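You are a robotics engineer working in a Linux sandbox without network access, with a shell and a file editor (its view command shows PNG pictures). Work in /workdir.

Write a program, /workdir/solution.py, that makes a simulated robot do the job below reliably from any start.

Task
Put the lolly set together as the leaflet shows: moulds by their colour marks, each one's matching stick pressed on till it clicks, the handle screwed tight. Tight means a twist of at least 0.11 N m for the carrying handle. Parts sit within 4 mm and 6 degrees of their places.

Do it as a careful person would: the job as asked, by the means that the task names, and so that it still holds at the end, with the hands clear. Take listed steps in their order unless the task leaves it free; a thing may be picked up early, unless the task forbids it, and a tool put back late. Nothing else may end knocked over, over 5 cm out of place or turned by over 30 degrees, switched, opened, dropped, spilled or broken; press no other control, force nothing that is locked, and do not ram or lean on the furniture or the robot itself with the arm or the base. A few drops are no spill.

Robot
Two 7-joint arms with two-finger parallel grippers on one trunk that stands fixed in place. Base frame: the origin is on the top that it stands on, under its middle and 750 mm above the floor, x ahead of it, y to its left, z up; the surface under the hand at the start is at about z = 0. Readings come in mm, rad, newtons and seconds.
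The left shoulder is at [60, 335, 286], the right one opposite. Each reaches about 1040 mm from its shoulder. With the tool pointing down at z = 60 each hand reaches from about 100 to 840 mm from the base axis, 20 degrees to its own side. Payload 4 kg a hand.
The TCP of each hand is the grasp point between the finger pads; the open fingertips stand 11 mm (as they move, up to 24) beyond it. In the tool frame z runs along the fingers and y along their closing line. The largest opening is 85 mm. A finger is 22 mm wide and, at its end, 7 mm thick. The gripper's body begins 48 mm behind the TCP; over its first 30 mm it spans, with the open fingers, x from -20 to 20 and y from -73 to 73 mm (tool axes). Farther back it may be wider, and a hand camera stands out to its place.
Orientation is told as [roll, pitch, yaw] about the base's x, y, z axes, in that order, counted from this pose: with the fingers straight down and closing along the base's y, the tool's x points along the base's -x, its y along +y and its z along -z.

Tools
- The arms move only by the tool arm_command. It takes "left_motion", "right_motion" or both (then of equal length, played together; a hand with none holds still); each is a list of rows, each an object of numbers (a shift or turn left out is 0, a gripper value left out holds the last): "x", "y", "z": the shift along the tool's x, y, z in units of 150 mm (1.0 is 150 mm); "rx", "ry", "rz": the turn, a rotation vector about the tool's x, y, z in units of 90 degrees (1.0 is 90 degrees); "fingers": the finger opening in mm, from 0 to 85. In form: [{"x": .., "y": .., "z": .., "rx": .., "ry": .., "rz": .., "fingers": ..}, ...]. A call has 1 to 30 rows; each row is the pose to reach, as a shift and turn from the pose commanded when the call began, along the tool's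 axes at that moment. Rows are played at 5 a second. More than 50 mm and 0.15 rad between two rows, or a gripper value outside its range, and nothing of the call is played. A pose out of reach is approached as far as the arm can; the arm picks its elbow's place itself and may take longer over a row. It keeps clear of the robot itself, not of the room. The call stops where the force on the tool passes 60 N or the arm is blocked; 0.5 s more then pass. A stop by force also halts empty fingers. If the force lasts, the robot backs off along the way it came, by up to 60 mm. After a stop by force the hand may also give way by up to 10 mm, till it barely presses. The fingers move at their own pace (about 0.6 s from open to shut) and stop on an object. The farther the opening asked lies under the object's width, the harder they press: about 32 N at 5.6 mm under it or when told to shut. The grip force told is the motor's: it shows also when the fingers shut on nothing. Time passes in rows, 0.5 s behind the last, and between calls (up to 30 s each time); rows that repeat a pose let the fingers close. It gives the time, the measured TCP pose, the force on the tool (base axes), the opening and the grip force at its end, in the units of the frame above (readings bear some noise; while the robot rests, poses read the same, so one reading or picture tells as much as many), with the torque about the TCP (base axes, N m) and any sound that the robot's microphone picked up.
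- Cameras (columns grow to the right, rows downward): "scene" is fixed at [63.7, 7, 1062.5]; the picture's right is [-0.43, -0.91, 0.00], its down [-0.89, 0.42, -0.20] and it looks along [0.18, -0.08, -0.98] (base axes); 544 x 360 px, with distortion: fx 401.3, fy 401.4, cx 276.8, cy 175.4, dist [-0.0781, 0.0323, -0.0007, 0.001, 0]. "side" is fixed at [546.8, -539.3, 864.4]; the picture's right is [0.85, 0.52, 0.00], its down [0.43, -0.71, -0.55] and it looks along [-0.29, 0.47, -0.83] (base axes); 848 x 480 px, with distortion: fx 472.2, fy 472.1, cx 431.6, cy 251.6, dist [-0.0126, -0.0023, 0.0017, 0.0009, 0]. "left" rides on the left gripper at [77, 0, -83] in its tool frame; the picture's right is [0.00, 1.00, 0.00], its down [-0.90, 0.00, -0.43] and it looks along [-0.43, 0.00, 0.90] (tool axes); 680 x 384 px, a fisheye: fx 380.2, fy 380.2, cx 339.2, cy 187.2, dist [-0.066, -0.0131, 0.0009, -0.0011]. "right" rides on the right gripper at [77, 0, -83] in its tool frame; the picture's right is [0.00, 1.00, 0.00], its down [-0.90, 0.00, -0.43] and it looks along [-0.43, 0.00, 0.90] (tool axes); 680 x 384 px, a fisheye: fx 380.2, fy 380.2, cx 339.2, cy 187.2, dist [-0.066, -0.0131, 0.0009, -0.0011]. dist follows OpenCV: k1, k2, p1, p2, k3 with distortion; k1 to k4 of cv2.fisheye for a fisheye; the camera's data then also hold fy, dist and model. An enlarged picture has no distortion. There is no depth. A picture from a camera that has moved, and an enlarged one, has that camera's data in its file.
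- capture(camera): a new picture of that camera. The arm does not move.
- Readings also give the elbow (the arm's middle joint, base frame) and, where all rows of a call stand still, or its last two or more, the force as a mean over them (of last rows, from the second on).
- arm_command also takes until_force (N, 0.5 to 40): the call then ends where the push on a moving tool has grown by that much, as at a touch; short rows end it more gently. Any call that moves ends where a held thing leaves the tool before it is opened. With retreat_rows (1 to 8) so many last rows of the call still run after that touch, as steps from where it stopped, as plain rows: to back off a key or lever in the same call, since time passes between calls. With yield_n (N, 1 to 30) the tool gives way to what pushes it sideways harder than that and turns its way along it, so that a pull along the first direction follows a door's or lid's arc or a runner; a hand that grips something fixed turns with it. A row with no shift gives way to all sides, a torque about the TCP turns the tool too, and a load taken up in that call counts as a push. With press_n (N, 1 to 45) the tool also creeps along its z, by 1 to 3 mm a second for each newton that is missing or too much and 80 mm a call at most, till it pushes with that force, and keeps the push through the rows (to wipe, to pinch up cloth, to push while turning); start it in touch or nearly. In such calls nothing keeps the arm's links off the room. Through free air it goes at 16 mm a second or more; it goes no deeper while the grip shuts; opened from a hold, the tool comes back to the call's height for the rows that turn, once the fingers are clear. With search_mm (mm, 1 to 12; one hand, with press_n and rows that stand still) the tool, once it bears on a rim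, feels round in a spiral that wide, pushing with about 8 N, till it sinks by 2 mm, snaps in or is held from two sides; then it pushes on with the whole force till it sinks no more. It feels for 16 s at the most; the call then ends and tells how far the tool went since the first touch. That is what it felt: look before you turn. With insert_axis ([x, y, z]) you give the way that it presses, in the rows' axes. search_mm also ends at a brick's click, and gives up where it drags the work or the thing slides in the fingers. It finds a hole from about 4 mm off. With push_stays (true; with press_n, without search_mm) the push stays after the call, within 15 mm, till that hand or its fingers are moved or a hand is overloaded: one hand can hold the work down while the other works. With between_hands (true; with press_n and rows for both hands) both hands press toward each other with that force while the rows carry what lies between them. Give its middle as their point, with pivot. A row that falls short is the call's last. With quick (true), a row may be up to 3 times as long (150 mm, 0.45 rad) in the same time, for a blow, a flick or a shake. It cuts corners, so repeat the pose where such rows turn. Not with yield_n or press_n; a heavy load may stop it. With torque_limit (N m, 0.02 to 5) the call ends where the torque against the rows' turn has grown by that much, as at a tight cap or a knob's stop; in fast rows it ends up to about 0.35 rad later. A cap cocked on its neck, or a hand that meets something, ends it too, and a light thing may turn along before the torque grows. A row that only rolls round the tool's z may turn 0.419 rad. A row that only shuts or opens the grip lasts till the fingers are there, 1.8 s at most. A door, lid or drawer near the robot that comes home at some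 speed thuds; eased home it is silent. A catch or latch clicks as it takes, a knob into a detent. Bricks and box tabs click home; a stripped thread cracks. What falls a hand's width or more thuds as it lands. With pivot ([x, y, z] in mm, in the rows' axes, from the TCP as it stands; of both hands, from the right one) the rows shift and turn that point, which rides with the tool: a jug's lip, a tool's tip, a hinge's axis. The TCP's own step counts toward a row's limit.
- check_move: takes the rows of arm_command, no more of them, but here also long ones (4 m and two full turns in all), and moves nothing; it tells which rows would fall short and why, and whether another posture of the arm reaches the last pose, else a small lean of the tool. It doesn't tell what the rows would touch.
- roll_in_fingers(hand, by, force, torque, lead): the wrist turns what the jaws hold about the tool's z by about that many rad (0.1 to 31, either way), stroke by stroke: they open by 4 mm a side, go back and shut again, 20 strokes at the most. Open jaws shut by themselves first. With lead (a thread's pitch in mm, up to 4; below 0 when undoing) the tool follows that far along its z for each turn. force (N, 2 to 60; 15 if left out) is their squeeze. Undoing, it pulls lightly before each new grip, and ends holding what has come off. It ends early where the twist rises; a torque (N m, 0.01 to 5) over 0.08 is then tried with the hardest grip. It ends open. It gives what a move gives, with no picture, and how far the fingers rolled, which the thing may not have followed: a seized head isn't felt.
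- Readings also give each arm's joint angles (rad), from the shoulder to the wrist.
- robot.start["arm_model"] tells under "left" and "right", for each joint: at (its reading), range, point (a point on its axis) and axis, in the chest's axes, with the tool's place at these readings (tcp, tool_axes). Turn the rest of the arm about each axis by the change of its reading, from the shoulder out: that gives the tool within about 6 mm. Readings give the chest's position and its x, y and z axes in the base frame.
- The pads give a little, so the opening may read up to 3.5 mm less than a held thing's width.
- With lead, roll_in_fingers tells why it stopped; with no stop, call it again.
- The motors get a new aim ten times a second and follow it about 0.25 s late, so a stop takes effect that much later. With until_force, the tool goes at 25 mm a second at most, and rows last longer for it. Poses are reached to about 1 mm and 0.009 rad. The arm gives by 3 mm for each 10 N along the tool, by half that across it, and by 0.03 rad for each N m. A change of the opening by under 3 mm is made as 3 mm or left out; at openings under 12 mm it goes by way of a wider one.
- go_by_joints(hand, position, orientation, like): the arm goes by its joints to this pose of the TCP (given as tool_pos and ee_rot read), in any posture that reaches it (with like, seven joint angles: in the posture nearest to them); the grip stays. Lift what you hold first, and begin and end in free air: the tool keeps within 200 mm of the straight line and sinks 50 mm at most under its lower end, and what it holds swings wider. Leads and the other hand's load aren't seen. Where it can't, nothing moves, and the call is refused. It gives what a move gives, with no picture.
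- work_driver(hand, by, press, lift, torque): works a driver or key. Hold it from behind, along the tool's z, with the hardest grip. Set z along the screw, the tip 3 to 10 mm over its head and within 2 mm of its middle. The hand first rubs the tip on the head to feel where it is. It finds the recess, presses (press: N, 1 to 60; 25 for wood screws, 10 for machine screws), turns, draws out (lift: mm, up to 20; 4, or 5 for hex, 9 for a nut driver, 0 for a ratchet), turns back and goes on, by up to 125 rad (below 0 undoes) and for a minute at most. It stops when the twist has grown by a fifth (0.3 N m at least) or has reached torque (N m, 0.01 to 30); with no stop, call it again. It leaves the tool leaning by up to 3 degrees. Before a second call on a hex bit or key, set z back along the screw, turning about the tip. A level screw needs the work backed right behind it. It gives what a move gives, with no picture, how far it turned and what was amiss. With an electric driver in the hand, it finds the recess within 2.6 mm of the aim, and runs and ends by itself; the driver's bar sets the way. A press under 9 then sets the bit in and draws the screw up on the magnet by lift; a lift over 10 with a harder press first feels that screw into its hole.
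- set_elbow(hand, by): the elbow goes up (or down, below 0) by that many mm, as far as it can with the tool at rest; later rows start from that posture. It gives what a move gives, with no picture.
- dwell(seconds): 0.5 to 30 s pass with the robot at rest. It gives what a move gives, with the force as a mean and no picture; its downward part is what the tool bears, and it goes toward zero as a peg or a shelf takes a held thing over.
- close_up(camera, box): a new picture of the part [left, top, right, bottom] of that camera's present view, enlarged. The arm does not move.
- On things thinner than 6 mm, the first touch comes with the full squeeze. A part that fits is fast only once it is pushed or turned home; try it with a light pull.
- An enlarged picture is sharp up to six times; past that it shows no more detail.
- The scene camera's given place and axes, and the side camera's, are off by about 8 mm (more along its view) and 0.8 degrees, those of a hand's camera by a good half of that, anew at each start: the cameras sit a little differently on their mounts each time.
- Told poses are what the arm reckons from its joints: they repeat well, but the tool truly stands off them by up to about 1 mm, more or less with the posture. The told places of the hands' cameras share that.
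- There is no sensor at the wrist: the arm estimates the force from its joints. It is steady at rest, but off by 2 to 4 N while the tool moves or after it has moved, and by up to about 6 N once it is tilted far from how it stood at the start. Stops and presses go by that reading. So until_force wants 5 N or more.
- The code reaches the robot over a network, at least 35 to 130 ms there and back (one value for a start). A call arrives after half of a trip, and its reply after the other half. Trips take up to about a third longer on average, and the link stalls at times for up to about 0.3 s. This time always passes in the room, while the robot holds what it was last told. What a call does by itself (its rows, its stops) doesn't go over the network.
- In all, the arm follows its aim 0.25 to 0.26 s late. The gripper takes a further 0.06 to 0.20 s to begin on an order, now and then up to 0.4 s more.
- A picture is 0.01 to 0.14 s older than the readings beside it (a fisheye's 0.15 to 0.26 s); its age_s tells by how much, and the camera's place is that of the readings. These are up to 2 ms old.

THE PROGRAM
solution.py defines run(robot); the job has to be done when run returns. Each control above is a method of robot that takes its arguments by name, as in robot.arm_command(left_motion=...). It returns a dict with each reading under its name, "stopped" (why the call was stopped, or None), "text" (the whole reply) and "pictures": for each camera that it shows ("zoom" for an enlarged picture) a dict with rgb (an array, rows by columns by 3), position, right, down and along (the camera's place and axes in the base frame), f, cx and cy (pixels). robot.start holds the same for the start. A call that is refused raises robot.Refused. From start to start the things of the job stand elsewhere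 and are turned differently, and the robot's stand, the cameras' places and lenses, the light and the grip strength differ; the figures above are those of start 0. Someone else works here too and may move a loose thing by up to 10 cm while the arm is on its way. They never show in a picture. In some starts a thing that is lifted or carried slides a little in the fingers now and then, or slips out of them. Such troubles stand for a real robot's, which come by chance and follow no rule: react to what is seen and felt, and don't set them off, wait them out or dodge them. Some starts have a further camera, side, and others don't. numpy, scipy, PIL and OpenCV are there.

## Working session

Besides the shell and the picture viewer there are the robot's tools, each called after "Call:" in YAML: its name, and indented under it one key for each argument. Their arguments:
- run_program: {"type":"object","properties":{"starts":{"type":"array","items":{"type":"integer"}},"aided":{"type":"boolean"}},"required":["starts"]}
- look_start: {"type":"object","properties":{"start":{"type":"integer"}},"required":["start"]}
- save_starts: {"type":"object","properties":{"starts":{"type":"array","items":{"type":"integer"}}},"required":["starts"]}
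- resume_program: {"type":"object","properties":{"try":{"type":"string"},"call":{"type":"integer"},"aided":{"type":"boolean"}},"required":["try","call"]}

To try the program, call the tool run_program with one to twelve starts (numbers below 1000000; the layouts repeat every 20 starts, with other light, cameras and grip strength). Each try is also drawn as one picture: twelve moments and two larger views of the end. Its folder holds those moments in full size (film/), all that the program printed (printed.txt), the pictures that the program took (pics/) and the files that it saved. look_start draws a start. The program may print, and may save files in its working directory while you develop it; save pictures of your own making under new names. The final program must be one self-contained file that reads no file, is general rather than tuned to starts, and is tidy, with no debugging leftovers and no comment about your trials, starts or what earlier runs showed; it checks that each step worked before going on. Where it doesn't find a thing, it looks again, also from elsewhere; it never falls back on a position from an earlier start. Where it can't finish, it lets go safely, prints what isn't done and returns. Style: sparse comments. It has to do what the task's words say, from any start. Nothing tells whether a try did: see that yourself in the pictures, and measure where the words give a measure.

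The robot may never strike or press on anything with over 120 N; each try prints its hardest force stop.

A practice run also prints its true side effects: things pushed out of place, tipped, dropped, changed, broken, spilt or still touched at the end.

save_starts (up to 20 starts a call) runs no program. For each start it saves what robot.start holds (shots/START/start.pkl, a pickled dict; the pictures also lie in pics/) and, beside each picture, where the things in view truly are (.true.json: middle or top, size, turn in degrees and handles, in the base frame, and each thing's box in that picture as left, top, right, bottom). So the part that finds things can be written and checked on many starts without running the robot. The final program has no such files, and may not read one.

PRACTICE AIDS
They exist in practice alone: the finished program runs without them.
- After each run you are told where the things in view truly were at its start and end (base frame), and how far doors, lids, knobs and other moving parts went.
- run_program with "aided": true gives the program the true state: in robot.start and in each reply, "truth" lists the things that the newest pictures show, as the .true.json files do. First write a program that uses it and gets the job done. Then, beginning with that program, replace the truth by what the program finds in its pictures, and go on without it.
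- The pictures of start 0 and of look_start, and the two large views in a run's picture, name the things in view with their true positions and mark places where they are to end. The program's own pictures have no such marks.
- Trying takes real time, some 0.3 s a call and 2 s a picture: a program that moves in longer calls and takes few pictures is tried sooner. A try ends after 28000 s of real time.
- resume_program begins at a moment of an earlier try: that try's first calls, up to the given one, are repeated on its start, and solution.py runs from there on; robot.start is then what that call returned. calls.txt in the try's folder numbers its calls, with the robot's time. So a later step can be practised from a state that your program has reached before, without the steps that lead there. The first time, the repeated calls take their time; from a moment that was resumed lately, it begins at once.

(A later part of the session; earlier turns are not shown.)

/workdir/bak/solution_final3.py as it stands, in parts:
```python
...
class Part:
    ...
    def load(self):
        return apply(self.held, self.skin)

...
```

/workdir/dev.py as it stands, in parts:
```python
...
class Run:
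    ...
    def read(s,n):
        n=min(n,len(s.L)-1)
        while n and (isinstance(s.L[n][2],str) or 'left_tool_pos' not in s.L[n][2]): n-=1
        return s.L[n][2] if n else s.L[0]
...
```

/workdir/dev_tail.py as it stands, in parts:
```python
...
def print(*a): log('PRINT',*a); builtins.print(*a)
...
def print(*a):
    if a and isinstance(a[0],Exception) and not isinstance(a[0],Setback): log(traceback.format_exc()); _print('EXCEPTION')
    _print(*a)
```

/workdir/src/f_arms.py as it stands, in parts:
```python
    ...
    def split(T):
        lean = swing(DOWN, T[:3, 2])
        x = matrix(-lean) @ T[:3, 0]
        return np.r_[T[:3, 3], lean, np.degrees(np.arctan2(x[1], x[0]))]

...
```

```bash
cd /workdir; python - <<'E'
L=[l.split() for l in open('/workdir/runs/043_start2121/calls.txt') if l[0].isdigit()]
s={'arm_command':'A','check_move':'c','close_up':'p','go_by_joints':'G','roll_in_fingers':'R','set_elbow':'E'}
out=[];t0=0
for n,t,_,c,*r in L[:330]:
    n=int(n);t=float(t)
    if n%20==1: out.append('\n%d(%.0fs):'%(n,t))
    out.append(s.get(c,c)+('%.0f'%(t-t0) if t-t0>0.6 else '')); t0=t
print(*out)
E
```

```text
1(1s): c1 A3 A3 c A3 A3 A3 p p A2 p p A2 p p A2 p p A2 p 
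21(24s): p A2 p p A2 p p A2 p p A2 p p c1 A2 c A4 A4 p c 
41(47s): A5 p c A4 p c A3 c A2 p c A4 p c A5 p c30 A3 A3 c 
61(106s): A3 A1 p A1 A3 A1 A2 c A1 c A3 A3 A1 p p A1 A6 A1 A2 p 
81(135s): c1 A4 c A4 A4 p A1 A3 A2 A2 c A4 c A5 p p c1 A5 c4 A4 
101(178s): c A4 A4 A2 p A1 A3 A1 A1 A3 c A4 c A4 A4 A1 c A4 c A4 
121(218s): p c A3 p c A3 p c4 A5 p c A4 p c A4 p c1 A5 c A4 
141(255s): A3 A5 p A1 A3 A1 A2 c A5 A5 A1 p p A1 A6 A2 A2 p A2 c 
161(295s): A4 c A3 p c A3 p c A3 p c1 A3 A3 p c A4 p c A4 p 
181(321s): c1 A5 A4 A2 p A1 A3 A1 A2 c A4 A4 A1 p p A1 A6 A1 A2 p 
201(360s): c1 A4 c A4 A1 p A1 A3 A1 A2 c A1 c A4 p p A1 A6 A1 A2 
221(392s): p c1 A4 c A4 A2 p A1 A3 A2 A2 c A4 A1 p p A1 A6 A1 A2 
241(428s): p c1 A3 c A4 A2 p A1 A3 A1 A2 c c c A4 c A3 c A5 p 
261(458s): p c A5 c c c A3 c A3 c A4 p p c A4 c c c A3 c 
281(486s): A3 A6 A1 A2 c A3 G6 c A4 p c A3 p c A3 p c1 A3 p c 
301(523s): A4 p c A4 p c1 A5 c A3 A1 p A1 A3 A1 A2 c A4 p p A1 
321(556s): A6 A1 A2 p c A4 c A3 p c
```

View /workdir/runs/043_start2121/film.png

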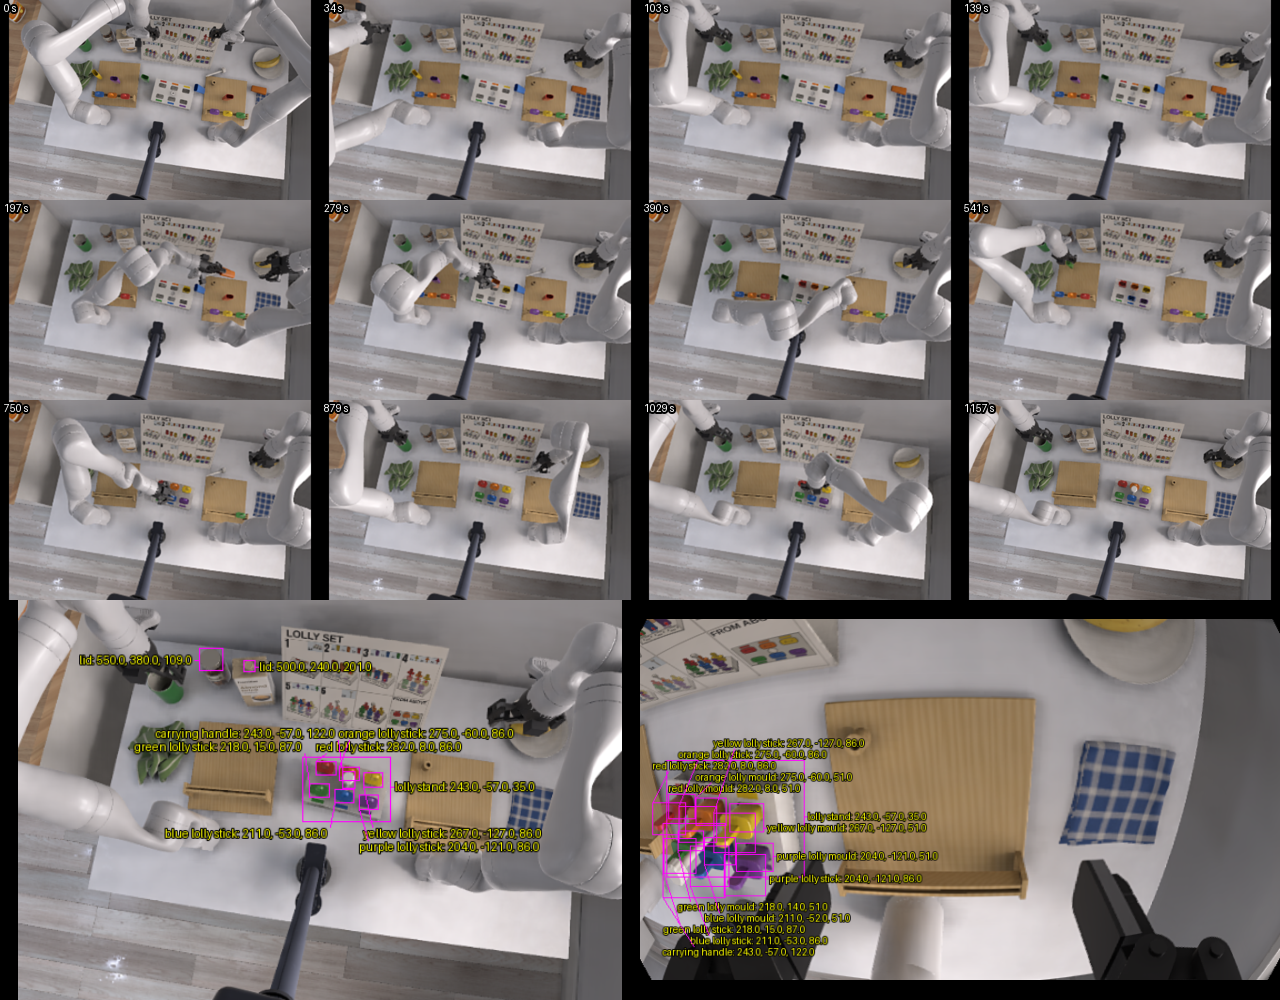

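```bash
cd /workdir && cat > solution.py <<'E'
import numpy as np
def run(robot):
    s=robot.start
    for h in('left','right'): print(h,s[h+'_joint angles'],s[h+'_elbow'],s[h+'_tool_pos'],s[h+'_ee_rot'],s[h+'_finger_gap'])
    for pos in ([380,560,330],[380,560,330],[380,500,380],[380,400,400]):
        try:
            r=robot.go_by_joints(hand='left',position=pos,orientation=[0,0,np.pi],like=[-0.62,0.2,0,1.56,0,1.38,0.62])
            print(pos,'OK',r['left_joint angles'],r['time']-s['time']); break
        except robot.Refused as e: print(pos,e)
E
```

```text
(no output)
```

Call:
resume_program:
  try: "043_start2121"
  call: 254

```text
start 2121: the program ran to its end; ended at 446 s after 4 calls; force stops 0; side effects: lolly mould green is still touched; picture: runs/044_start2121/film.png
truly, at the start (base frame, mm): lolly stand middle [243.0, -57.0, 35.0], turned -96.0 degrees; red lolly mould middle [263.0, -365.0, 53.0], turned -90.0 degrees; orange lolly mould middle [345.0, -561.0, 12.0], turned 172.0 degrees; yellow lolly mould middle [292.0, 391.0, 53.0], turned -132.0 degrees; green lolly mould middle [309.0, 111.0, 43.0], turned -104.0 degrees; blue lolly mould middle [293.0, -208.0, 38.0], turned 177.0 degrees; purple lolly mould middle [275.0, 279.0, 53.0], turned -87.0 degrees; red lolly stick middle [186.0, 202.0, 75.0], turned -87.0 degrees; orange lolly stick middle [182.0, 274.0, 75.0], turned -87.0 degrees; yellow lolly stick middle [170.0, -365.0, 75.0], turned -90.0 degrees; green lolly stick middle [170.0, -437.0, 75.0], turned -90.0 degrees; blue lolly stick middle [178.0, 346.0, 75.0], turned -87.0 degrees; purple lolly stick middle [170.0, -293.0, 75.0], turned -90.0 degrees; carrying handle middle [411.0, -292.0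, 16.0], turned -60.0 degrees; lid middle [500.0, 240.0, 201.0], turned -78.0 degrees; almond drink carton middle [500.0, 240.0, 102.0], turned -78.0 degrees
truly, at the end (base frame, mm): lolly stand middle [243.0, -57.0, 35.0], turned -96.0 degrees; red lolly mould middle [282.0, 8.0, 51.0], turned 84.0 degrees; orange lolly mould middle [275.0, -60.0, 51.0], turned 84.0 degrees; yellow lolly mould middle [267.0, -127.0, 51.0], turned 84.0 degrees; green lolly mould middle [309.0, 112.0, 117.0], turned -104.0 degrees; blue lolly mould middle [211.0, -52.0, 51.0], turned -96.0 degrees; purple lolly mould middle [204.0, -121.0, 51.0], turned -96.0 degrees; red lolly stick middle [186.0, 202.0, 75.0], turned -87.0 degrees; orange lolly stick middle [182.0, 274.0, 75.0], turned -87.0 degrees; yellow lolly stick middle [170.0, -365.0, 75.0], turned -90.0 degrees; green lolly stick middle [170.0, -437.0, 75.0], turned -90.0 degrees; blue lolly stick middle [178.0, 346.0, 75.0], turned -87.0 degrees; purple lolly stick middle [170.0, -293.0, 75.0], turned -90.0 degrees; carrying handle middle [411.0, -292.0, 16.0], turned -60.0 degrees; drying board middle [267.0, 278.0, 38.0], turned -87.0 degrees; lid middle [500.0, 240.0, 201.0], turned -78.0 degrees
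left [2.885, -0.555, 1.838, 2.105, 0.648, 0.99, 0.419] [273.1, 372.1, 646.9] [308.9, 111.2, 167.0] [0.007, -0.002, 1.321] 23.5
right [-0.007, 0.051, 0.223, 1.737, -0.01, 1.363, 0.232] [82.0, -336.1, 705.8] [380.9, -399.8, 329.6] [0.0, -0.005, -3.14] 52.8
[380, 560, 330] it found no way there; nothing moved
[380, 560, 330] it found no way there; nothing moved
[380, 500, 380] it found no way there; nothing moved
[380, 400, 400] it found no way there; nothing moved
```

```bash
cd /workdir && cp bak/solution_final3.py solution.py; head -20 solution.py
```

```text
"""Puts the lolly set together: moulds into the stand, sticks onto them, then the carrying handle."""
from collections import namedtuple
from copy import copy
from functools import cache
from itertools import combinations, product

import cv2
import numpy as np
from scipy import ndimage
from scipy.optimize import least_squares
from scipy.spatial import ConvexHull, QhullError, cKDTree
from scipy.spatial.transform import Rotation

HANDS = ('left', 'right')
SIDE = {'left': 1, 'right': -1}
OTHER = {'left': 'right', 'right': 'left'}
KINDS = ('mould', 'stick', 'handle')
COLOURS = ('yellow', 'orange', 'red', 'purple', 'blue', 'green')  # in the leaflet's order
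```

```bash
cd /workdir && cat > solution.py <<'E'
import numpy as np
def run(robot):
    s=robot.start
    for h in('left',): print(h,s[h+'_joint angles'],s[h+'_elbow'],s[h+'_tool_pos'],s[h+'_ee_rot'],s[h+'_finger_gap'])
    for pos in ([380,560,330],[380,560,330],[380,560,400],[380,500,380],[330,450,400],[380,400,400]):
        try:
            r=robot.go_by_joints(hand='left',position=pos,orientation=[0,0,np.pi],like=[-0.62,0.2,0,1.56,0,1.38,0.62])
            print(pos,'OK',r['left_joint angles'],r['time']-s['time']); break
        except robot.Refused as e: print(pos,e)
E
```

```text
(no output)
```

Call:
resume_program:
  try: "043_start2121"
  call: 255

```text
start 2121: the program ran to its end; ended at 450 s after 6 calls; force stops 0; side effects: lolly mould green is still touched; picture: runs/045_start2121/film.png
truly, at the start (base frame, mm): lolly stand middle [243.0, -57.0, 35.0], turned -96.0 degrees; red lolly mould middle [263.0, -365.0, 53.0], turned -90.0 degrees; orange lolly mould middle [345.0, -561.0, 12.0], turned 172.0 degrees; yellow lolly mould middle [292.0, 391.0, 53.0], turned -132.0 degrees; green lolly mould middle [309.0, 111.0, 43.0], turned -104.0 degrees; blue lolly mould middle [293.0, -208.0, 38.0], turned 177.0 degrees; purple lolly mould middle [275.0, 279.0, 53.0], turned -87.0 degrees; red lolly stick middle [186.0, 202.0, 75.0], turned -87.0 degrees; orange lolly stick middle [182.0, 274.0, 75.0], turned -87.0 degrees; yellow lolly stick middle [170.0, -365.0, 75.0], turned -90.0 degrees; green lolly stick middle [170.0, -437.0, 75.0], turned -90.0 degrees; blue lolly stick middle [178.0, 346.0, 75.0], turned -87.0 degrees; purple lolly stick middle [170.0, -293.0, 75.0], turned -90.0 degrees; carrying handle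 middle [411.0, -292.0, 16.0], turned -60.0 degrees; lid middle [500.0, 240.0, 201.0], turned -78.0 degrees; almond drink carton middle [500.0, 240.0, 102.0], turned -78.0 degrees
truly, at the end (base frame, mm): lolly stand middle [243.0, -57.0, 35.0], turned -96.0 degrees; red lolly mould middle [282.0, 8.0, 51.0], turned 84.0 degrees; orange lolly mould middle [275.0, -60.0, 51.0], turned 84.0 degrees; yellow lolly mould middle [267.0, -127.0, 51.0], turned 84.0 degrees; green lolly mould middle [379.0, 560.0, 281.0], turned 0.0 degrees; blue lolly mould middle [211.0, -52.0, 51.0], turned -96.0 degrees; purple lolly mould middle [204.0, -121.0, 51.0], turned -96.0 degrees; red lolly stick middle [186.0, 202.0, 75.0], turned -87.0 degrees; orange lolly stick middle [182.0, 274.0, 75.0], turned -87.0 degrees; yellow lolly stick middle [170.0, -365.0, 75.0], turned -90.0 degrees; green lolly stick middle [170.0, -437.0, 75.0], turned -90.0 degrees; blue lolly stick middle [178.0, 346.0, 75.0], turned -87.0 degrees; purple lolly stick middle [170.0, -293.0, 75.0], turned -90.0 degrees; carrying handle middle [411.0, -292.0, 16.0], turned -60.0 degrees; mug middle [485.0, 535.0, 48.0], turned 60.0 degrees; lid middle [550.0, 380.0, 109.0], turned -82.0 degrees
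left [1.557, -0.457, 1.759, 1.581, 0.452, 1.478, 0.18] [70.1, 510.1, 665.9] [379.9, 560.6, 330.9] [-0.002, 0.0, 3.141] 23.5
[380, 560, 330] it found no way there; nothing moved
[380, 560, 330] it found no way there; nothing moved
[380, 560, 400] it found no way there; nothing moved
[380, 500, 380] it found no way there; nothing moved
[330, 450, 400] it found no way there; nothing moved
[380, 400, 400] it found no way there; nothing moved
```

```bash
cd /workdir && cp bak/solution_final3.py solution.py; python - <<'E'
import glob,pickle,numpy as np
def _all(f):
    f=open(f,'rb'); L=[]
    try:
        while 1: L.append(pickle.load(f))
    except Exception: return L
n={}
for d in sorted(glob.glob('runs/02[4-9]_*/rec.pkl')+glob.glob('runs/03*/rec.pkl')):
    L=_all(d); prev=L[0]
    for e in L[1:]:
        if e[0]=='go_by_joints':
            h=e[1]['hand']; k=(h,'loaded' if prev[h+'_grip_force']>5 else 'empty','REF' if isinstance(e[2],str) else 'ok'); n[k]=n.get(k,0)+1
        if not isinstance(e[2],str) and 'left_tool_pos' in e[2]: prev=e[2]
print(n)
E
```

```text
{('right', 'empty', 'ok'): 29, ('left', 'empty', 'ok'): 33}
```

```bash
cd /workdir && cmp solution.py bak/solution_final3.py && echo same
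```

```text
same
```

Call:
run_program:
  starts: [2010,2131,2252,2373,2494,2615,2736,2857,2978,3099]

```text
start 2010: the program ran to its end; ended at 782 s after 409 calls; force stops 0; side effects: none; picture: runs/046_start2010/film.png
truly, at the start (base frame, mm): lolly stand middle [299.0, -90.0, 35.0], turned -99.0 degrees; red lolly mould middle [313.0, -415.0, 53.0], turned -90.0 degrees; orange lolly mould middle [364.0, -565.0, 43.0], turned 19.0 degrees; yellow lolly mould middle [362.0, 341.0, 53.0], turned 80.0 degrees; green lolly mould middle [288.0, 125.0, 53.0], turned 140.0 degrees; blue lolly mould middle [316.0, -356.0, 53.0], turned -170.0 degrees; purple lolly mould middle [313.0, 235.0, 53.0], turned -93.0 degrees; red lolly stick middle [216.0, 168.0, 75.0], turned -93.0 degrees; orange lolly stick middle [220.0, 239.0, 75.0], turned -93.0 degrees; yellow lolly stick middle [220.0, -415.0, 75.0], turned -90.0 degrees; green lolly stick middle [220.0, -487.0, 75.0], turned -90.0 degrees; blue lolly stick middle [223.0, 311.0, 75.0], turned -93.0 degrees; purple lolly stick middle [220.0, -343.0, 75.0], turned -90.0 degrees; carrying handle middle [416.0, -375.0, 20.0], turned 38.0 degrees; lid middle [550.0, 190.0, 201.0], turned -78.0 degrees; almond drink carton middle [550.0, 190.0, 102.0], turned -78.0 degrees
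truly, at the end (base frame, mm): lolly stand middle [299.0, -90.0, 35.0], turned -99.0 degrees; red lolly mould middle [342.0, -28.0, 51.0], turned 80.0 degrees; orange lolly mould middle [331.0, -96.0, 51.0], turned 80.0 degrees; yellow lolly mould middle [319.0, -161.0, 51.0], turned 81.0 degrees; green lolly mould middle [278.0, -18.0, 51.0], turned 81.0 degrees; blue lolly mould middle [268.0, -85.0, 51.0], turned -99.0 degrees; purple lolly mould middle [257.0, -152.0, 51.0], turned -99.0 degrees; red lolly stick middle [342.0, -29.0, 86.0], turned 81.0 degrees; orange lolly stick middle [331.0, -96.0, 86.0], turned 81.0 degrees; yellow lolly stick middle [319.0, -162.0, 86.0], turned 81.0 degrees; green lolly stick middle [278.0, -18.0, 86.0], turned 81.0 degrees; blue lolly stick middle [268.0, -86.0, 86.0], turned 81.0 degrees; purple lolly stick middle [257.0, -152.0, 86.0], turned -99.0 degrees; carrying handle middle [299.0, -90.0, 122.0], turned 53.0 degrees; lid middle [550.0, 190.0, 201.0], turned -78.0 degrees; lid middle [600.0, 330.0, 109.0], turned -82.0 degrees
The lolly set is put together.

start 2131: the program ran to its end; ended at 899 s after 462 calls; force stops 0; side effects: none; picture: runs/046_start2131/film.png
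truly, at the start (base frame, mm): lolly stand middle [274.0, -71.0, 35.0], turned -100.0 degrees; red lolly mould middle [313.0, -365.0, 53.0], turned -90.0 degrees; orange lolly mould middle [342.0, -481.0, 53.0], turned 0.0 degrees; yellow lolly mould middle [399.0, 452.0, 18.0], turned -167.0 degrees; green lolly mould middle [368.0, 249.0, 53.0], turned -154.0 degrees; blue lolly mould middle [339.0, -186.0, 20.0], turned 76.0 degrees; purple lolly mould middle [317.0, 271.0, 53.0], turned -87.0 degrees; red lolly stick middle [227.0, 195.0, 75.0], turned -87.0 degrees; orange lolly stick middle [224.0, 267.0, 75.0], turned -87.0 degrees; yellow lolly stick middle [220.0, -365.0, 75.0], turned -90.0 degrees; green lolly stick middle [220.0, -437.0, 75.0], turned -90.0 degrees; blue lolly stick middle [221.0, 339.0, 75.0], turned -87.0 degrees; purple lolly stick middle [220.0, -293.0, 75.0], turned -90.0 degrees; carrying handle middle [433.0, -219.0, 16.0], turned 52.0 degrees; lid middle [550.0, 240.0, 201.0], turned -78.0 degrees; almond drink carton middle [550.0, 240.0, 102.0], turned -78.0 degrees
truly, at the end (base frame, mm): lolly stand middle [274.0, -71.0, 35.0], turned -100.0 degrees; red lolly mould middle [318.0, -10.0, 51.0], turned 79.0 degrees; orange lolly mould middle [306.0, -76.0, 51.0], turned 80.0 degrees; yellow lolly mould middle [294.0, -143.0, 51.0], turned 80.0 degrees; green lolly mould middle [255.0, 2.0, 51.0], turned 80.0 degrees; blue lolly mould middle [243.0, -66.0, 51.0], turned 80.0 degrees; purple lolly mould middle [231.0, -132.0, 51.0], turned 80.0 degrees; red lolly stick middle [318.0, -11.0, 86.0], turned 79.0 degrees; orange lolly stick middle [306.0, -77.0, 86.0], turned 79.0 degrees; yellow lolly stick middle [294.0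, -143.0, 86.0], turned 80.0 degrees; green lolly stick middle [255.0, 1.0, 86.0], turned 80.0 degrees; blue lolly stick middle [243.0, -66.0, 86.0], turned -101.0 degrees; purple lolly stick middle [231.0, -132.0, 86.0], turned -100.0 degrees; carrying handle middle [274.0, -71.0, 122.0], turned -128.0 degrees; lid middle [550.0, 240.0, 201.0], turned -78.0 degrees; lid middle [600.0, 380.0, 109.0], turned -82.0 degrees
The lolly set is put together.

start 2252: the program ran to its end; ended at 796 s after 421 calls; force stops 0; side effects: none; picture: runs/046_start2252/film.png
truly, at the start (base frame, mm): lolly stand middle [287.0, 5.0, 35.0], turned -74.0 degrees; red lolly mould middle [309.0, -320.0, 53.0], turned -87.0 degrees; orange lolly mould middle [353.0, -371.0, 53.0], turned 178.0 degrees; yellow lolly mould middle [430.0, 350.0, 53.0], turned -174.0 degrees; green lolly mould middle [303.0, 188.0, 53.0], turned -126.0 degrees; blue lolly mould middle [346.0, -168.0, 43.0], turned 140.0 degrees; purple lolly mould middle [322.0, 309.0, 53.0], turned -91.0 degrees; red lolly stick middle [228.0, 239.0, 75.0], turned -91.0 degrees; orange lolly stick middle [229.0, 311.0, 75.0], turned -91.0 degrees; yellow lolly stick middle [216.0, -325.0, 75.0], turned -87.0 degrees; green lolly stick middle [220.0, -397.0, 75.0], turned -87.0 degrees; blue lolly stick middle [231.0, 383.0, 75.0], turned -91.0 degrees; purple lolly stick middle [213.0, -253.0, 75.0], turned -87.0 degrees; carrying handle middle [457.0, -163.0, 11.0], turned -5.0 degrees; lid middle [550.0, 290.0, 201.0], turned -78.0 degrees; almond drink carton middle [550.0, 290.0, 102.0], turned -78.0 degrees
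truly, at the end (base frame, mm): lolly stand middle [287.0, 5.0, 35.0], turned -74.0 degrees; red lolly mould middle [299.0, 78.0, 51.0], turned -74.0 degrees; orange lolly mould middle [318.0, 14.0, 51.0], turned -74.0 degrees; yellow lolly mould middle [336.0, -52.0, 51.0], turned 106.0 degrees; green lolly mould middle [237.0, 61.0, 51.0], turned 106.0 degrees; blue lolly mould middle [256.0, -4.0, 51.0], turned -74.0 degrees; purple lolly mould middle [276.0, -70.0, 51.0], turned -74.0 degrees; red lolly stick middle [299.0, 79.0, 86.0], turned -74.0 degrees; orange lolly stick middle [318.0, 13.0, 86.0], turned -74.0 degrees; yellow lolly stick middle [336.0, -52.0, 86.0], turned -74.0 degrees; green lolly stick middle [237.0, 60.0, 86.0], turned 106.0 degrees; blue lolly stick middle [256.0, -4.0, 86.0], turned 106.0 degrees; purple lolly stick middle [276.0, -70.0, 86.0], turned 106.0 degrees; carrying handle middle [287.0, 5.0, 122.0], turned 142.0 degrees; lid middle [550.0, 290.0, 201.0], turned -78.0 degrees; almond drink carton middle [550.0, 290.0, 102.0], turned -78.0 degrees
the handle is not seen in its place
The lolly set is put together.

start 2373: the program ran to its end; ended at 862 s after 436 calls; force stops 0; side effects: none; picture: runs/046_start2373/film.png
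truly, at the start (base frame, mm): lolly stand middle [285.0, -19.0, 35.0], turned -89.0 degrees; red lolly mould middle [307.0, -330.0, 53.0], turned -84.0 degrees; orange lolly mould middle [345.0, -417.0, 53.0], turned 109.0 degrees; yellow lolly mould middle [282.0, 352.0, 53.0], turned 92.0 degrees; green lolly mould middle [266.0, 138.0, 11.0], turned 3.0 degrees; blue lolly mould middle [337.0, -226.0, 53.0], turned -174.0 degrees; purple lolly mould middle [320.0, 305.0, 53.0], turned -93.0 degrees; red lolly stick middle [223.0, 238.0, 75.0], turned -93.0 degrees; orange lolly stick middle [227.0, 310.0, 75.0], turned -93.0 degrees; yellow lolly stick middle [215.0, -340.0, 75.0], turned -84.0 degrees; green lolly stick middle [222.0, -411.0, 75.0], turned -84.0 degrees; blue lolly stick middle [231.0, 382.0, 75.0], turned -93.0 degrees; purple lolly stick middle [207.0, -268.0, 75.0], turned -84.0 degrees; carrying handle middle [421.0, -111.0, 11.0], turned 129.0 degrees; lid middle [550.0, 290.0, 201.0], turned -78.0 degrees; almond drink carton middle [550.0, 290.0, 102.0], turned -78.0 degrees
truly, at the end (base frame, mm): lolly stand middle [285.0, -19.0, 35.0], turned -89.0 degrees; red lolly mould middle [316.0, 49.0, 51.0], turned 91.0 degrees; orange lolly mould middle [317.0, -18.0, 51.0], turned -89.0 degrees; yellow lolly mould middle [318.0, -87.0, 51.0], turned 91.0 degrees; green lolly mould middle [253.0, 50.0, 51.0], turned 90.0 degrees; blue lolly mould middle [253.0, -20.0, 51.0], turned -89.0 degrees; purple lolly mould middle [254.0, -87.0, 51.0], turned 91.0 degrees; red lolly stick middle [316.0, 49.0, 86.0], turned -89.0 degrees; orange lolly stick middle [317.0, -18.0, 86.0], turned -89.0 degrees; yellow lolly stick middle [318.0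, -86.0, 86.0], turned -89.0 degrees; green lolly stick middle [253.0, 49.0, 86.0], turned 91.0 degrees; blue lolly stick middle [253.0, -20.0, 86.0], turned 91.0 degrees; purple lolly stick middle [254.0, -87.0, 86.0], turned -89.0 degrees; carrying handle middle [285.0, -19.0, 122.0], turned 3.0 degrees; lid middle [550.0, 290.0, 201.0], turned -78.0 degrees; almond drink carton middle [550.0, 290.0, 102.0], turned -78.0 degrees
The lolly set is put together.

start 2494: the program ran to its end; ended at 760 s after 407 calls; force stops 0; side effects: none; picture: runs/046_start2494/film.png
truly, at the start (base frame, mm): lolly stand middle [313.0, 5.0, 35.0], turned -92.0 degrees; red lolly mould middle [313.0, -315.0, 53.0], turned -90.0 degrees; orange lolly mould middle [281.0, -397.0, 53.0], turned -26.0 degrees; yellow lolly mould middle [420.0, 399.0, 53.0], turned -110.0 degrees; green lolly mould middle [311.0, 173.0, 43.0], turned -130.0 degrees; blue lolly mould middle [270.0, -159.0, 43.0], turned -122.0 degrees; purple lolly mould middle [321.0, 323.0, 53.0], turned -88.0 degrees; red lolly stick middle [231.0, 248.0, 75.0], turned -88.0 degrees; orange lolly stick middle [228.0, 320.0, 75.0], turned -88.0 degrees; yellow lolly stick middle [220.0, -315.0, 75.0], turned -90.0 degrees; green lolly stick middle [220.0, -387.0, 75.0], turned -90.0 degrees; blue lolly stick middle [225.0, 392.0, 75.0], turned -88.0 degrees; purple lolly stick middle [220.0, -243.0, 75.0], turned -90.0 degrees; carrying handle middle [360.0, -216.0, 21.0], turned -177.0 degrees; lid middle [550.0, 290.0, 201.0], turned -78.0 degrees; almond drink carton middle [550.0, 290.0, 102.0], turned -78.0 degrees
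truly, at the end (base frame, mm): lolly stand middle [313.0, 5.0, 35.0], turned -92.0 degrees; red lolly mould middle [347.0, 72.0, 51.0], turned 88.0 degrees; orange lolly mould middle [345.0, 4.0, 51.0], turned 88.0 degrees; yellow lolly mould middle [342.0, -64.0, 51.0], turned 88.0 degrees; green lolly mould middle [283.0, 74.0, 51.0], turned -92.0 degrees; blue lolly mould middle [280.0, 6.0, 51.0], turned -92.0 degrees; purple lolly mould middle [279.0, -62.0, 51.0], turned 88.0 degrees; red lolly stick middle [347.0, 72.0, 86.0], turned 88.0 degrees; orange lolly stick middle [345.0, 3.0, 86.0], turned -92.0 degrees; yellow lolly stick middle [342.0, -64.0, 86.0], turned 89.0 degrees; green lolly stick middle [283.0, 74.0, 86.0], turned 89.0 degrees; blue lolly stick middle [280.0, 5.0, 86.0], turned 89.0 degrees; purple lolly stick middle [279.0, -62.0, 86.0], turned -92.0 degrees; carrying handle middle [313.0, 5.0, 122.0], turned 62.0 degrees; lid middle [550.0, 290.0, 201.0], turned -78.0 degrees; almond drink carton middle [550.0, 290.0, 102.0], turned -78.0 degrees
The lolly set is put together.

start 2615: the program ran to its end; ended at 1013 s after 549 calls; force stops 0; side effects: none; picture: runs/046_start2615/film.png
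truly, at the start (base frame, mm): lolly stand middle [299.0, 1.0, 35.0], turned -103.0 degrees; red lolly mould middle [313.0, -315.0, 53.0], turned -90.0 degrees; orange lolly mould middle [407.0, -503.0, 11.0], turned 5.0 degrees; yellow lolly mould middle [396.0, 375.0, 53.0], turned -134.0 degrees; green lolly mould middle [315.0, 150.0, 11.0], turned -112.0 degrees; blue lolly mould middle [403.0, -192.0, 53.0], turned -1.0 degrees; purple lolly mould middle [317.0, 311.0, 53.0], turned -101.0 degrees; red lolly stick middle [212.0, 257.0, 75.0], turned -101.0 degrees; orange lolly stick middle [225.0, 328.0, 75.0], turned -101.0 degrees; yellow lolly stick middle [220.0, -315.0, 75.0], turned -90.0 degrees; green lolly stick middle [220.0, -387.0, 75.0], turned -90.0 degrees; blue lolly stick middle [238.0, 398.0, 75.0], turned -101.0 degrees; purple lolly stick middle [220.0, -243.0, 75.0], turned -90.0 degrees; carrying handle middle [460.0, -242.0, 17.0], turned 32.0 degrees; lid middle [550.0, 290.0, 201.0], turned -78.0 degrees; almond drink carton middle [550.0, 290.0, 102.0], turned -78.0 degrees
truly, at the end (base frame, mm): lolly stand middle [299.0, 1.0, 35.0], turned -103.0 degrees; red lolly mould middle [345.0, 60.0, 51.0], turned 78.0 degrees; orange lolly mould middle [331.0, -6.0, 51.0], turned 78.0 degrees; yellow lolly mould middle [315.0, -72.0, 51.0], turned 78.0 degrees; green lolly mould middle [282.0, 75.0, 51.0], turned -103.0 degrees; blue lolly mould middle [268.0, 8.0, 51.0], turned 78.0 degrees; purple lolly mould middle [253.0, -57.0, 51.0], turned -102.0 degrees; red lolly stick middle [345.0, 61.0, 86.0], turned 77.0 degrees; orange lolly stick middle [331.0, -6.0, 86.0], turned -103.0 degrees; yellow lolly stick middle [315.0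, -72.0, 86.0], turned -103.0 degrees; green lolly stick middle [282.0, 75.0, 86.0], turned 77.0 degrees; blue lolly stick middle [268.0, 8.0, 86.0], turned 78.0 degrees; purple lolly stick middle [253.0, -58.0, 86.0], turned -103.0 degrees; carrying handle middle [299.0, 1.0, 122.0], turned -131.0 degrees; lid middle [550.0, 290.0, 201.0], turned -78.0 degrees; almond drink carton middle [550.0, 290.0, 102.0], turned -78.0 degrees
a part slipped out of the fingers
The lolly set is put together.

start 2736: the program ran to its end; ended at 777 s after 404 calls; force stops 0; side effects: none; picture: runs/046_start2736/film.png
truly, at the start (base frame, mm): lolly stand middle [281.0, -64.0, 35.0], turned -81.0 degrees; red lolly mould middle [313.0, -365.0, 53.0], turned -90.0 degrees; orange lolly mould middle [350.0, -512.0, 43.0], turned 164.0 degrees; yellow lolly mould middle [396.0, 331.0, 53.0], turned -22.0 degrees; green lolly mould middle [365.0, 169.0, 53.0], turned 60.0 degrees; blue lolly mould middle [298.0, -284.0, 53.0], turned 7.0 degrees; purple lolly mould middle [319.0, 253.0, 53.0], turned -92.0 degrees; red lolly stick middle [223.0, 184.0, 75.0], turned -92.0 degrees; orange lolly stick middle [226.0, 256.0, 75.0], turned -92.0 degrees; yellow lolly stick middle [220.0, -365.0, 75.0], turned -90.0 degrees; green lolly stick middle [220.0, -437.0, 75.0], turned -90.0 degrees; blue lolly stick middle [228.0, 328.0, 75.0], turned -92.0 degrees; purple lolly stick middle [220.0, -293.0, 75.0], turned -90.0 degrees; carrying handle middle [434.0, -239.0, 16.0], turned 69.0 degrees; lid middle [550.0, 240.0, 201.0], turned -78.0 degrees; almond drink carton middle [550.0, 240.0, 102.0], turned -78.0 degrees
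truly, at the end (base frame, mm): lolly stand middle [281.0, -64.0, 35.0], turned -81.0 degrees; red lolly mould middle [303.0, 8.0, 51.0], turned -81.0 degrees; orange lolly mould middle [312.0, -59.0, 51.0], turned -82.0 degrees; yellow lolly mould middle [323.0, -127.0, 51.0], turned -82.0 degrees; green lolly mould middle [239.0, -3.0, 51.0], turned -81.0 degrees; blue lolly mould middle [249.0, -69.0, 51.0], turned 98.0 degrees; purple lolly mould middle [260.0, -136.0, 51.0], turned -81.0 degrees; red lolly stick middle [303.0, 7.0, 86.0], turned -81.0 degrees; orange lolly stick middle [312.0, -59.0, 86.0], turned -81.0 degrees; yellow lolly stick middle [323.0, -128.0, 86.0], turned 98.0 degrees; green lolly stick middle [239.0, -3.0, 86.0], turned 99.0 degrees; blue lolly stick middle [249.0, -70.0, 86.0], turned 99.0 degrees; purple lolly stick middle [260.0, -137.0, 86.0], turned -82.0 degrees; carrying handle middle [281.0, -64.0, 122.0], turned 41.0 degrees; lid middle [550.0, 240.0, 201.0], turned -78.0 degrees; lid middle [600.0, 380.0, 109.0], turned -82.0 degrees
The lolly set is put together.

start 2857: the program ran to its end; ended at 832 s after 462 calls; force stops 0; side effects: none; picture: runs/046_start2857/film.png
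truly, at the start (base frame, mm): lolly stand middle [275.0, 78.0, 35.0], turned -83.0 degrees; red lolly mould middle [308.0, -220.0, 53.0], turned -92.0 degrees; orange lolly mould middle [366.0, -320.0, 53.0], turned -166.0 degrees; yellow lolly mould middle [426.0, 498.0, 53.0], turned 105.0 degrees; green lolly mould middle [402.0, 314.0, 53.0], turned 119.0 degrees; blue lolly mould middle [337.0, -107.0, 53.0], turned -169.0 degrees; purple lolly mould middle [315.0, 401.0, 53.0], turned -102.0 degrees; red lolly stick middle [209.0, 349.0, 75.0], turned -102.0 degrees; orange lolly stick middle [224.0, 420.0, 75.0], turned -102.0 degrees; yellow lolly stick middle [215.0, -217.0, 75.0], turned -92.0 degrees; green lolly stick middle [213.0, -289.0, 75.0], turned -92.0 degrees; blue lolly stick middle [238.0, 491.0, 75.0], turned -102.0 degrees; purple lolly stick middle [218.0, -145.0, 75.0], turned -92.0 degrees; carrying handle middle [477.0, -195.0, 16.0], turned -27.0 degrees; lid middle [550.0, 390.0, 201.0], turned -78.0 degrees; lolly leaflet middle [580.0, 100.0, 133.0], turned -90.0 degrees
truly, at the end (base frame, mm): lolly stand middle [275.0, 78.0, 35.0], turned -83.0 degrees; red lolly mould middle [298.0, 149.0, 51.0], turned 97.0 degrees; orange lolly mould middle [307.0, 81.0, 51.0], turned -84.0 degrees; yellow lolly mould middle [314.0, 14.0, 51.0], turned -83.0 degrees; green lolly mould middle [235.0, 142.0, 51.0], turned 97.0 degrees; blue lolly mould middle [244.0, 74.0, 51.0], turned -84.0 degrees; purple lolly mould middle [251.0, 7.0, 51.0], turned 97.0 degrees; red lolly stick middle [298.0, 149.0, 86.0], turned -83.0 degrees; orange lolly stick middle [307.0, 81.0, 86.0], turned 97.0 degrees; yellow lolly stick middle [314.0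, 15.0, 86.0], turned -83.0 degrees; green lolly stick middle [235.0, 142.0, 86.0], turned 97.0 degrees; blue lolly stick middle [243.0, 74.0, 86.0], turned 96.0 degrees; purple lolly stick middle [251.0, 8.0, 86.0], turned -83.0 degrees; carrying handle middle [275.0, 78.0, 122.0], turned 40.0 degrees; lid middle [550.0, 390.0, 201.0], turned -78.0 degrees; almond drink carton middle [550.0, 390.0, 102.0], turned -78.0 degrees
a part slipped out of the fingers
The lolly set is put together.

start 2978: the program ran to its end; ended at 891 s after 460 calls; force stops 0; side effects: none; picture: runs/046_start2978/film.png
truly, at the start (base frame, mm): lolly stand middle [280.0, -31.0, 35.0], turned -95.0 degrees; red lolly mould middle [315.0, -374.0, 53.0], turned -93.0 degrees; orange lolly mould middle [389.0, -469.0, 53.0], turned -154.0 degrees; yellow lolly mould middle [329.0, 426.0, 22.0], turned 176.0 degrees; green lolly mould middle [338.0, 148.0, 53.0], turned -112.0 degrees; blue lolly mould middle [328.0, -231.0, 43.0], turned -74.0 degrees; purple lolly mould middle [314.0, 247.0, 53.0], turned -93.0 degrees; red lolly stick middle [218.0, 180.0, 75.0], turned -93.0 degrees; orange lolly stick middle [222.0, 252.0, 75.0], turned -93.0 degrees; yellow lolly stick middle [222.0, -370.0, 75.0], turned -93.0 degrees; green lolly stick middle [219.0, -442.0, 75.0], turned -93.0 degrees; blue lolly stick middle [225.0, 324.0, 75.0], turned -93.0 degrees; purple lolly stick middle [226.0, -298.0, 75.0], turned -93.0 degrees; carrying handle middle [460.0, -310.0, 16.0], turned 22.0 degrees; lid middle [550.0, 240.0, 201.0], turned -78.0 degrees; almond drink carton middle [550.0, 240.0, 102.0], turned -78.0 degrees
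truly, at the end (base frame, mm): lolly stand middle [280.0, -31.0, 35.0], turned -96.0 degrees; red lolly mould middle [318.0, 34.0, 51.0], turned 84.0 degrees; orange lolly mould middle [312.0, -34.0, 51.0], turned -95.0 degrees; yellow lolly mould middle [305.0, -102.0, 51.0], turned 85.0 degrees; green lolly mould middle [254.0, 40.0, 51.0], turned -96.0 degrees; blue lolly mould middle [249.0, -28.0, 51.0], turned -96.0 degrees; purple lolly mould middle [242.0, -95.0, 51.0], turned -96.0 degrees; red lolly stick middle [318.0, 33.0, 86.0], turned 85.0 degrees; orange lolly stick middle [312.0, -34.0, 86.0], turned -96.0 degrees; yellow lolly stick middle [305.0, -102.0, 86.0], turned 84.0 degrees; green lolly stick middle [254.0, 40.0, 86.0], turned 85.0 degrees; blue lolly stick middle [249.0, -28.0, 86.0], turned -95.0 degrees; purple lolly stick middle [242.0, -95.0, 86.0], turned -95.0 degrees; carrying handle middle [280.0, -31.0, 122.0], turned -176.0 degrees; lid middle [550.0, 240.0, 201.0], turned -78.0 degrees; lid middle [600.0, 380.0, 109.0], turned -82.0 degrees
a part slipped out of the fingers
The lolly set is put together.

start 3099: the program ran to its end; ended at 844 s after 449 calls; force stops 0; side effects: none; picture: runs/046_start3099/film.png
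truly, at the start (base frame, mm): lolly stand middle [285.0, -21.0, 35.0], turned -85.0 degrees; red lolly mould middle [313.0, -332.0, 53.0], turned -89.0 degrees; orange lolly mould middle [314.0, -410.0, 53.0], turned -89.0 degrees; yellow lolly mould middle [406.0, 398.0, 53.0], turned -172.0 degrees; green lolly mould middle [340.0, 193.0, 43.0], turned -159.0 degrees; blue lolly mould middle [303.0, -193.0, 43.0], turned 179.0 degrees; purple lolly mould middle [316.0, 332.0, 53.0], turned -81.0 degrees; red lolly stick middle [235.0, 247.0, 75.0], turned -81.0 degrees; orange lolly stick middle [224.0, 318.0, 75.0], turned -81.0 degrees; yellow lolly stick middle [220.0, -333.0, 75.0], turned -89.0 degrees; green lolly stick middle [221.0, -405.0, 75.0], turned -89.0 degrees; blue lolly stick middle [213.0, 390.0, 75.0], turned -81.0 degrees; purple lolly stick middle [219.0, -261.0, 75.0], turned -89.0 degrees; carrying handle middle [397.0, -103.0, 11.0], turned 113.0 degrees; lid middle [550.0, 290.0, 201.0], turned -78.0 degrees; almond drink carton middle [550.0, 290.0, 102.0], turned -78.0 degrees
truly, at the end (base frame, mm): lolly stand middle [285.0, -21.0, 35.0], turned -85.0 degrees; red lolly mould middle [311.0, 48.0, 51.0], turned -85.0 degrees; orange lolly mould middle [316.0, -19.0, 51.0], turned 94.0 degrees; yellow lolly mould middle [322.0, -86.0, 51.0], turned 96.0 degrees; green lolly mould middle [248.0, 45.0, 51.0], turned 95.0 degrees; blue lolly mould middle [252.0, -23.0, 51.0], turned -86.0 degrees; purple lolly mould middle [258.0, -91.0, 51.0], turned -85.0 degrees; red lolly stick middle [311.0, 48.0, 86.0], turned -85.0 degrees; orange lolly stick middle [316.0, -19.0, 86.0], turned -85.0 degrees; yellow lolly stick middle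 [322.0, -86.0, 86.0], turned -85.0 degrees; green lolly stick middle [248.0, 45.0, 86.0], turned 95.0 degrees; blue lolly stick middle [252.0, -23.0, 86.0], turned 95.0 degrees; purple lolly stick middle [258.0, -91.0, 86.0], turned -85.0 degrees; carrying handle middle [285.0, -21.0, 122.0], turned 156.0 degrees; lid middle [550.0, 290.0, 201.0], turned -78.0 degrees; almond drink carton middle [550.0, 290.0, 102.0], turned -78.0 degrees
The lolly set is put together.
```

```bash
cd /workdir && cmp solution.py bak/solution_final3.py && echo same && wc -l solution.py && python3 -c "import ast;ast.parse(open('solution.py').read());print('parses')" && grep -nE "open\(|imread|imwrite|pickle|np\.load|truth" solution.py | head
```

```text
same
1803 solution.py
parses
1556:    def into_the_open(self, part):
1564:        self.into_the_open(part)
1616:        self.into_the_open(part)
```

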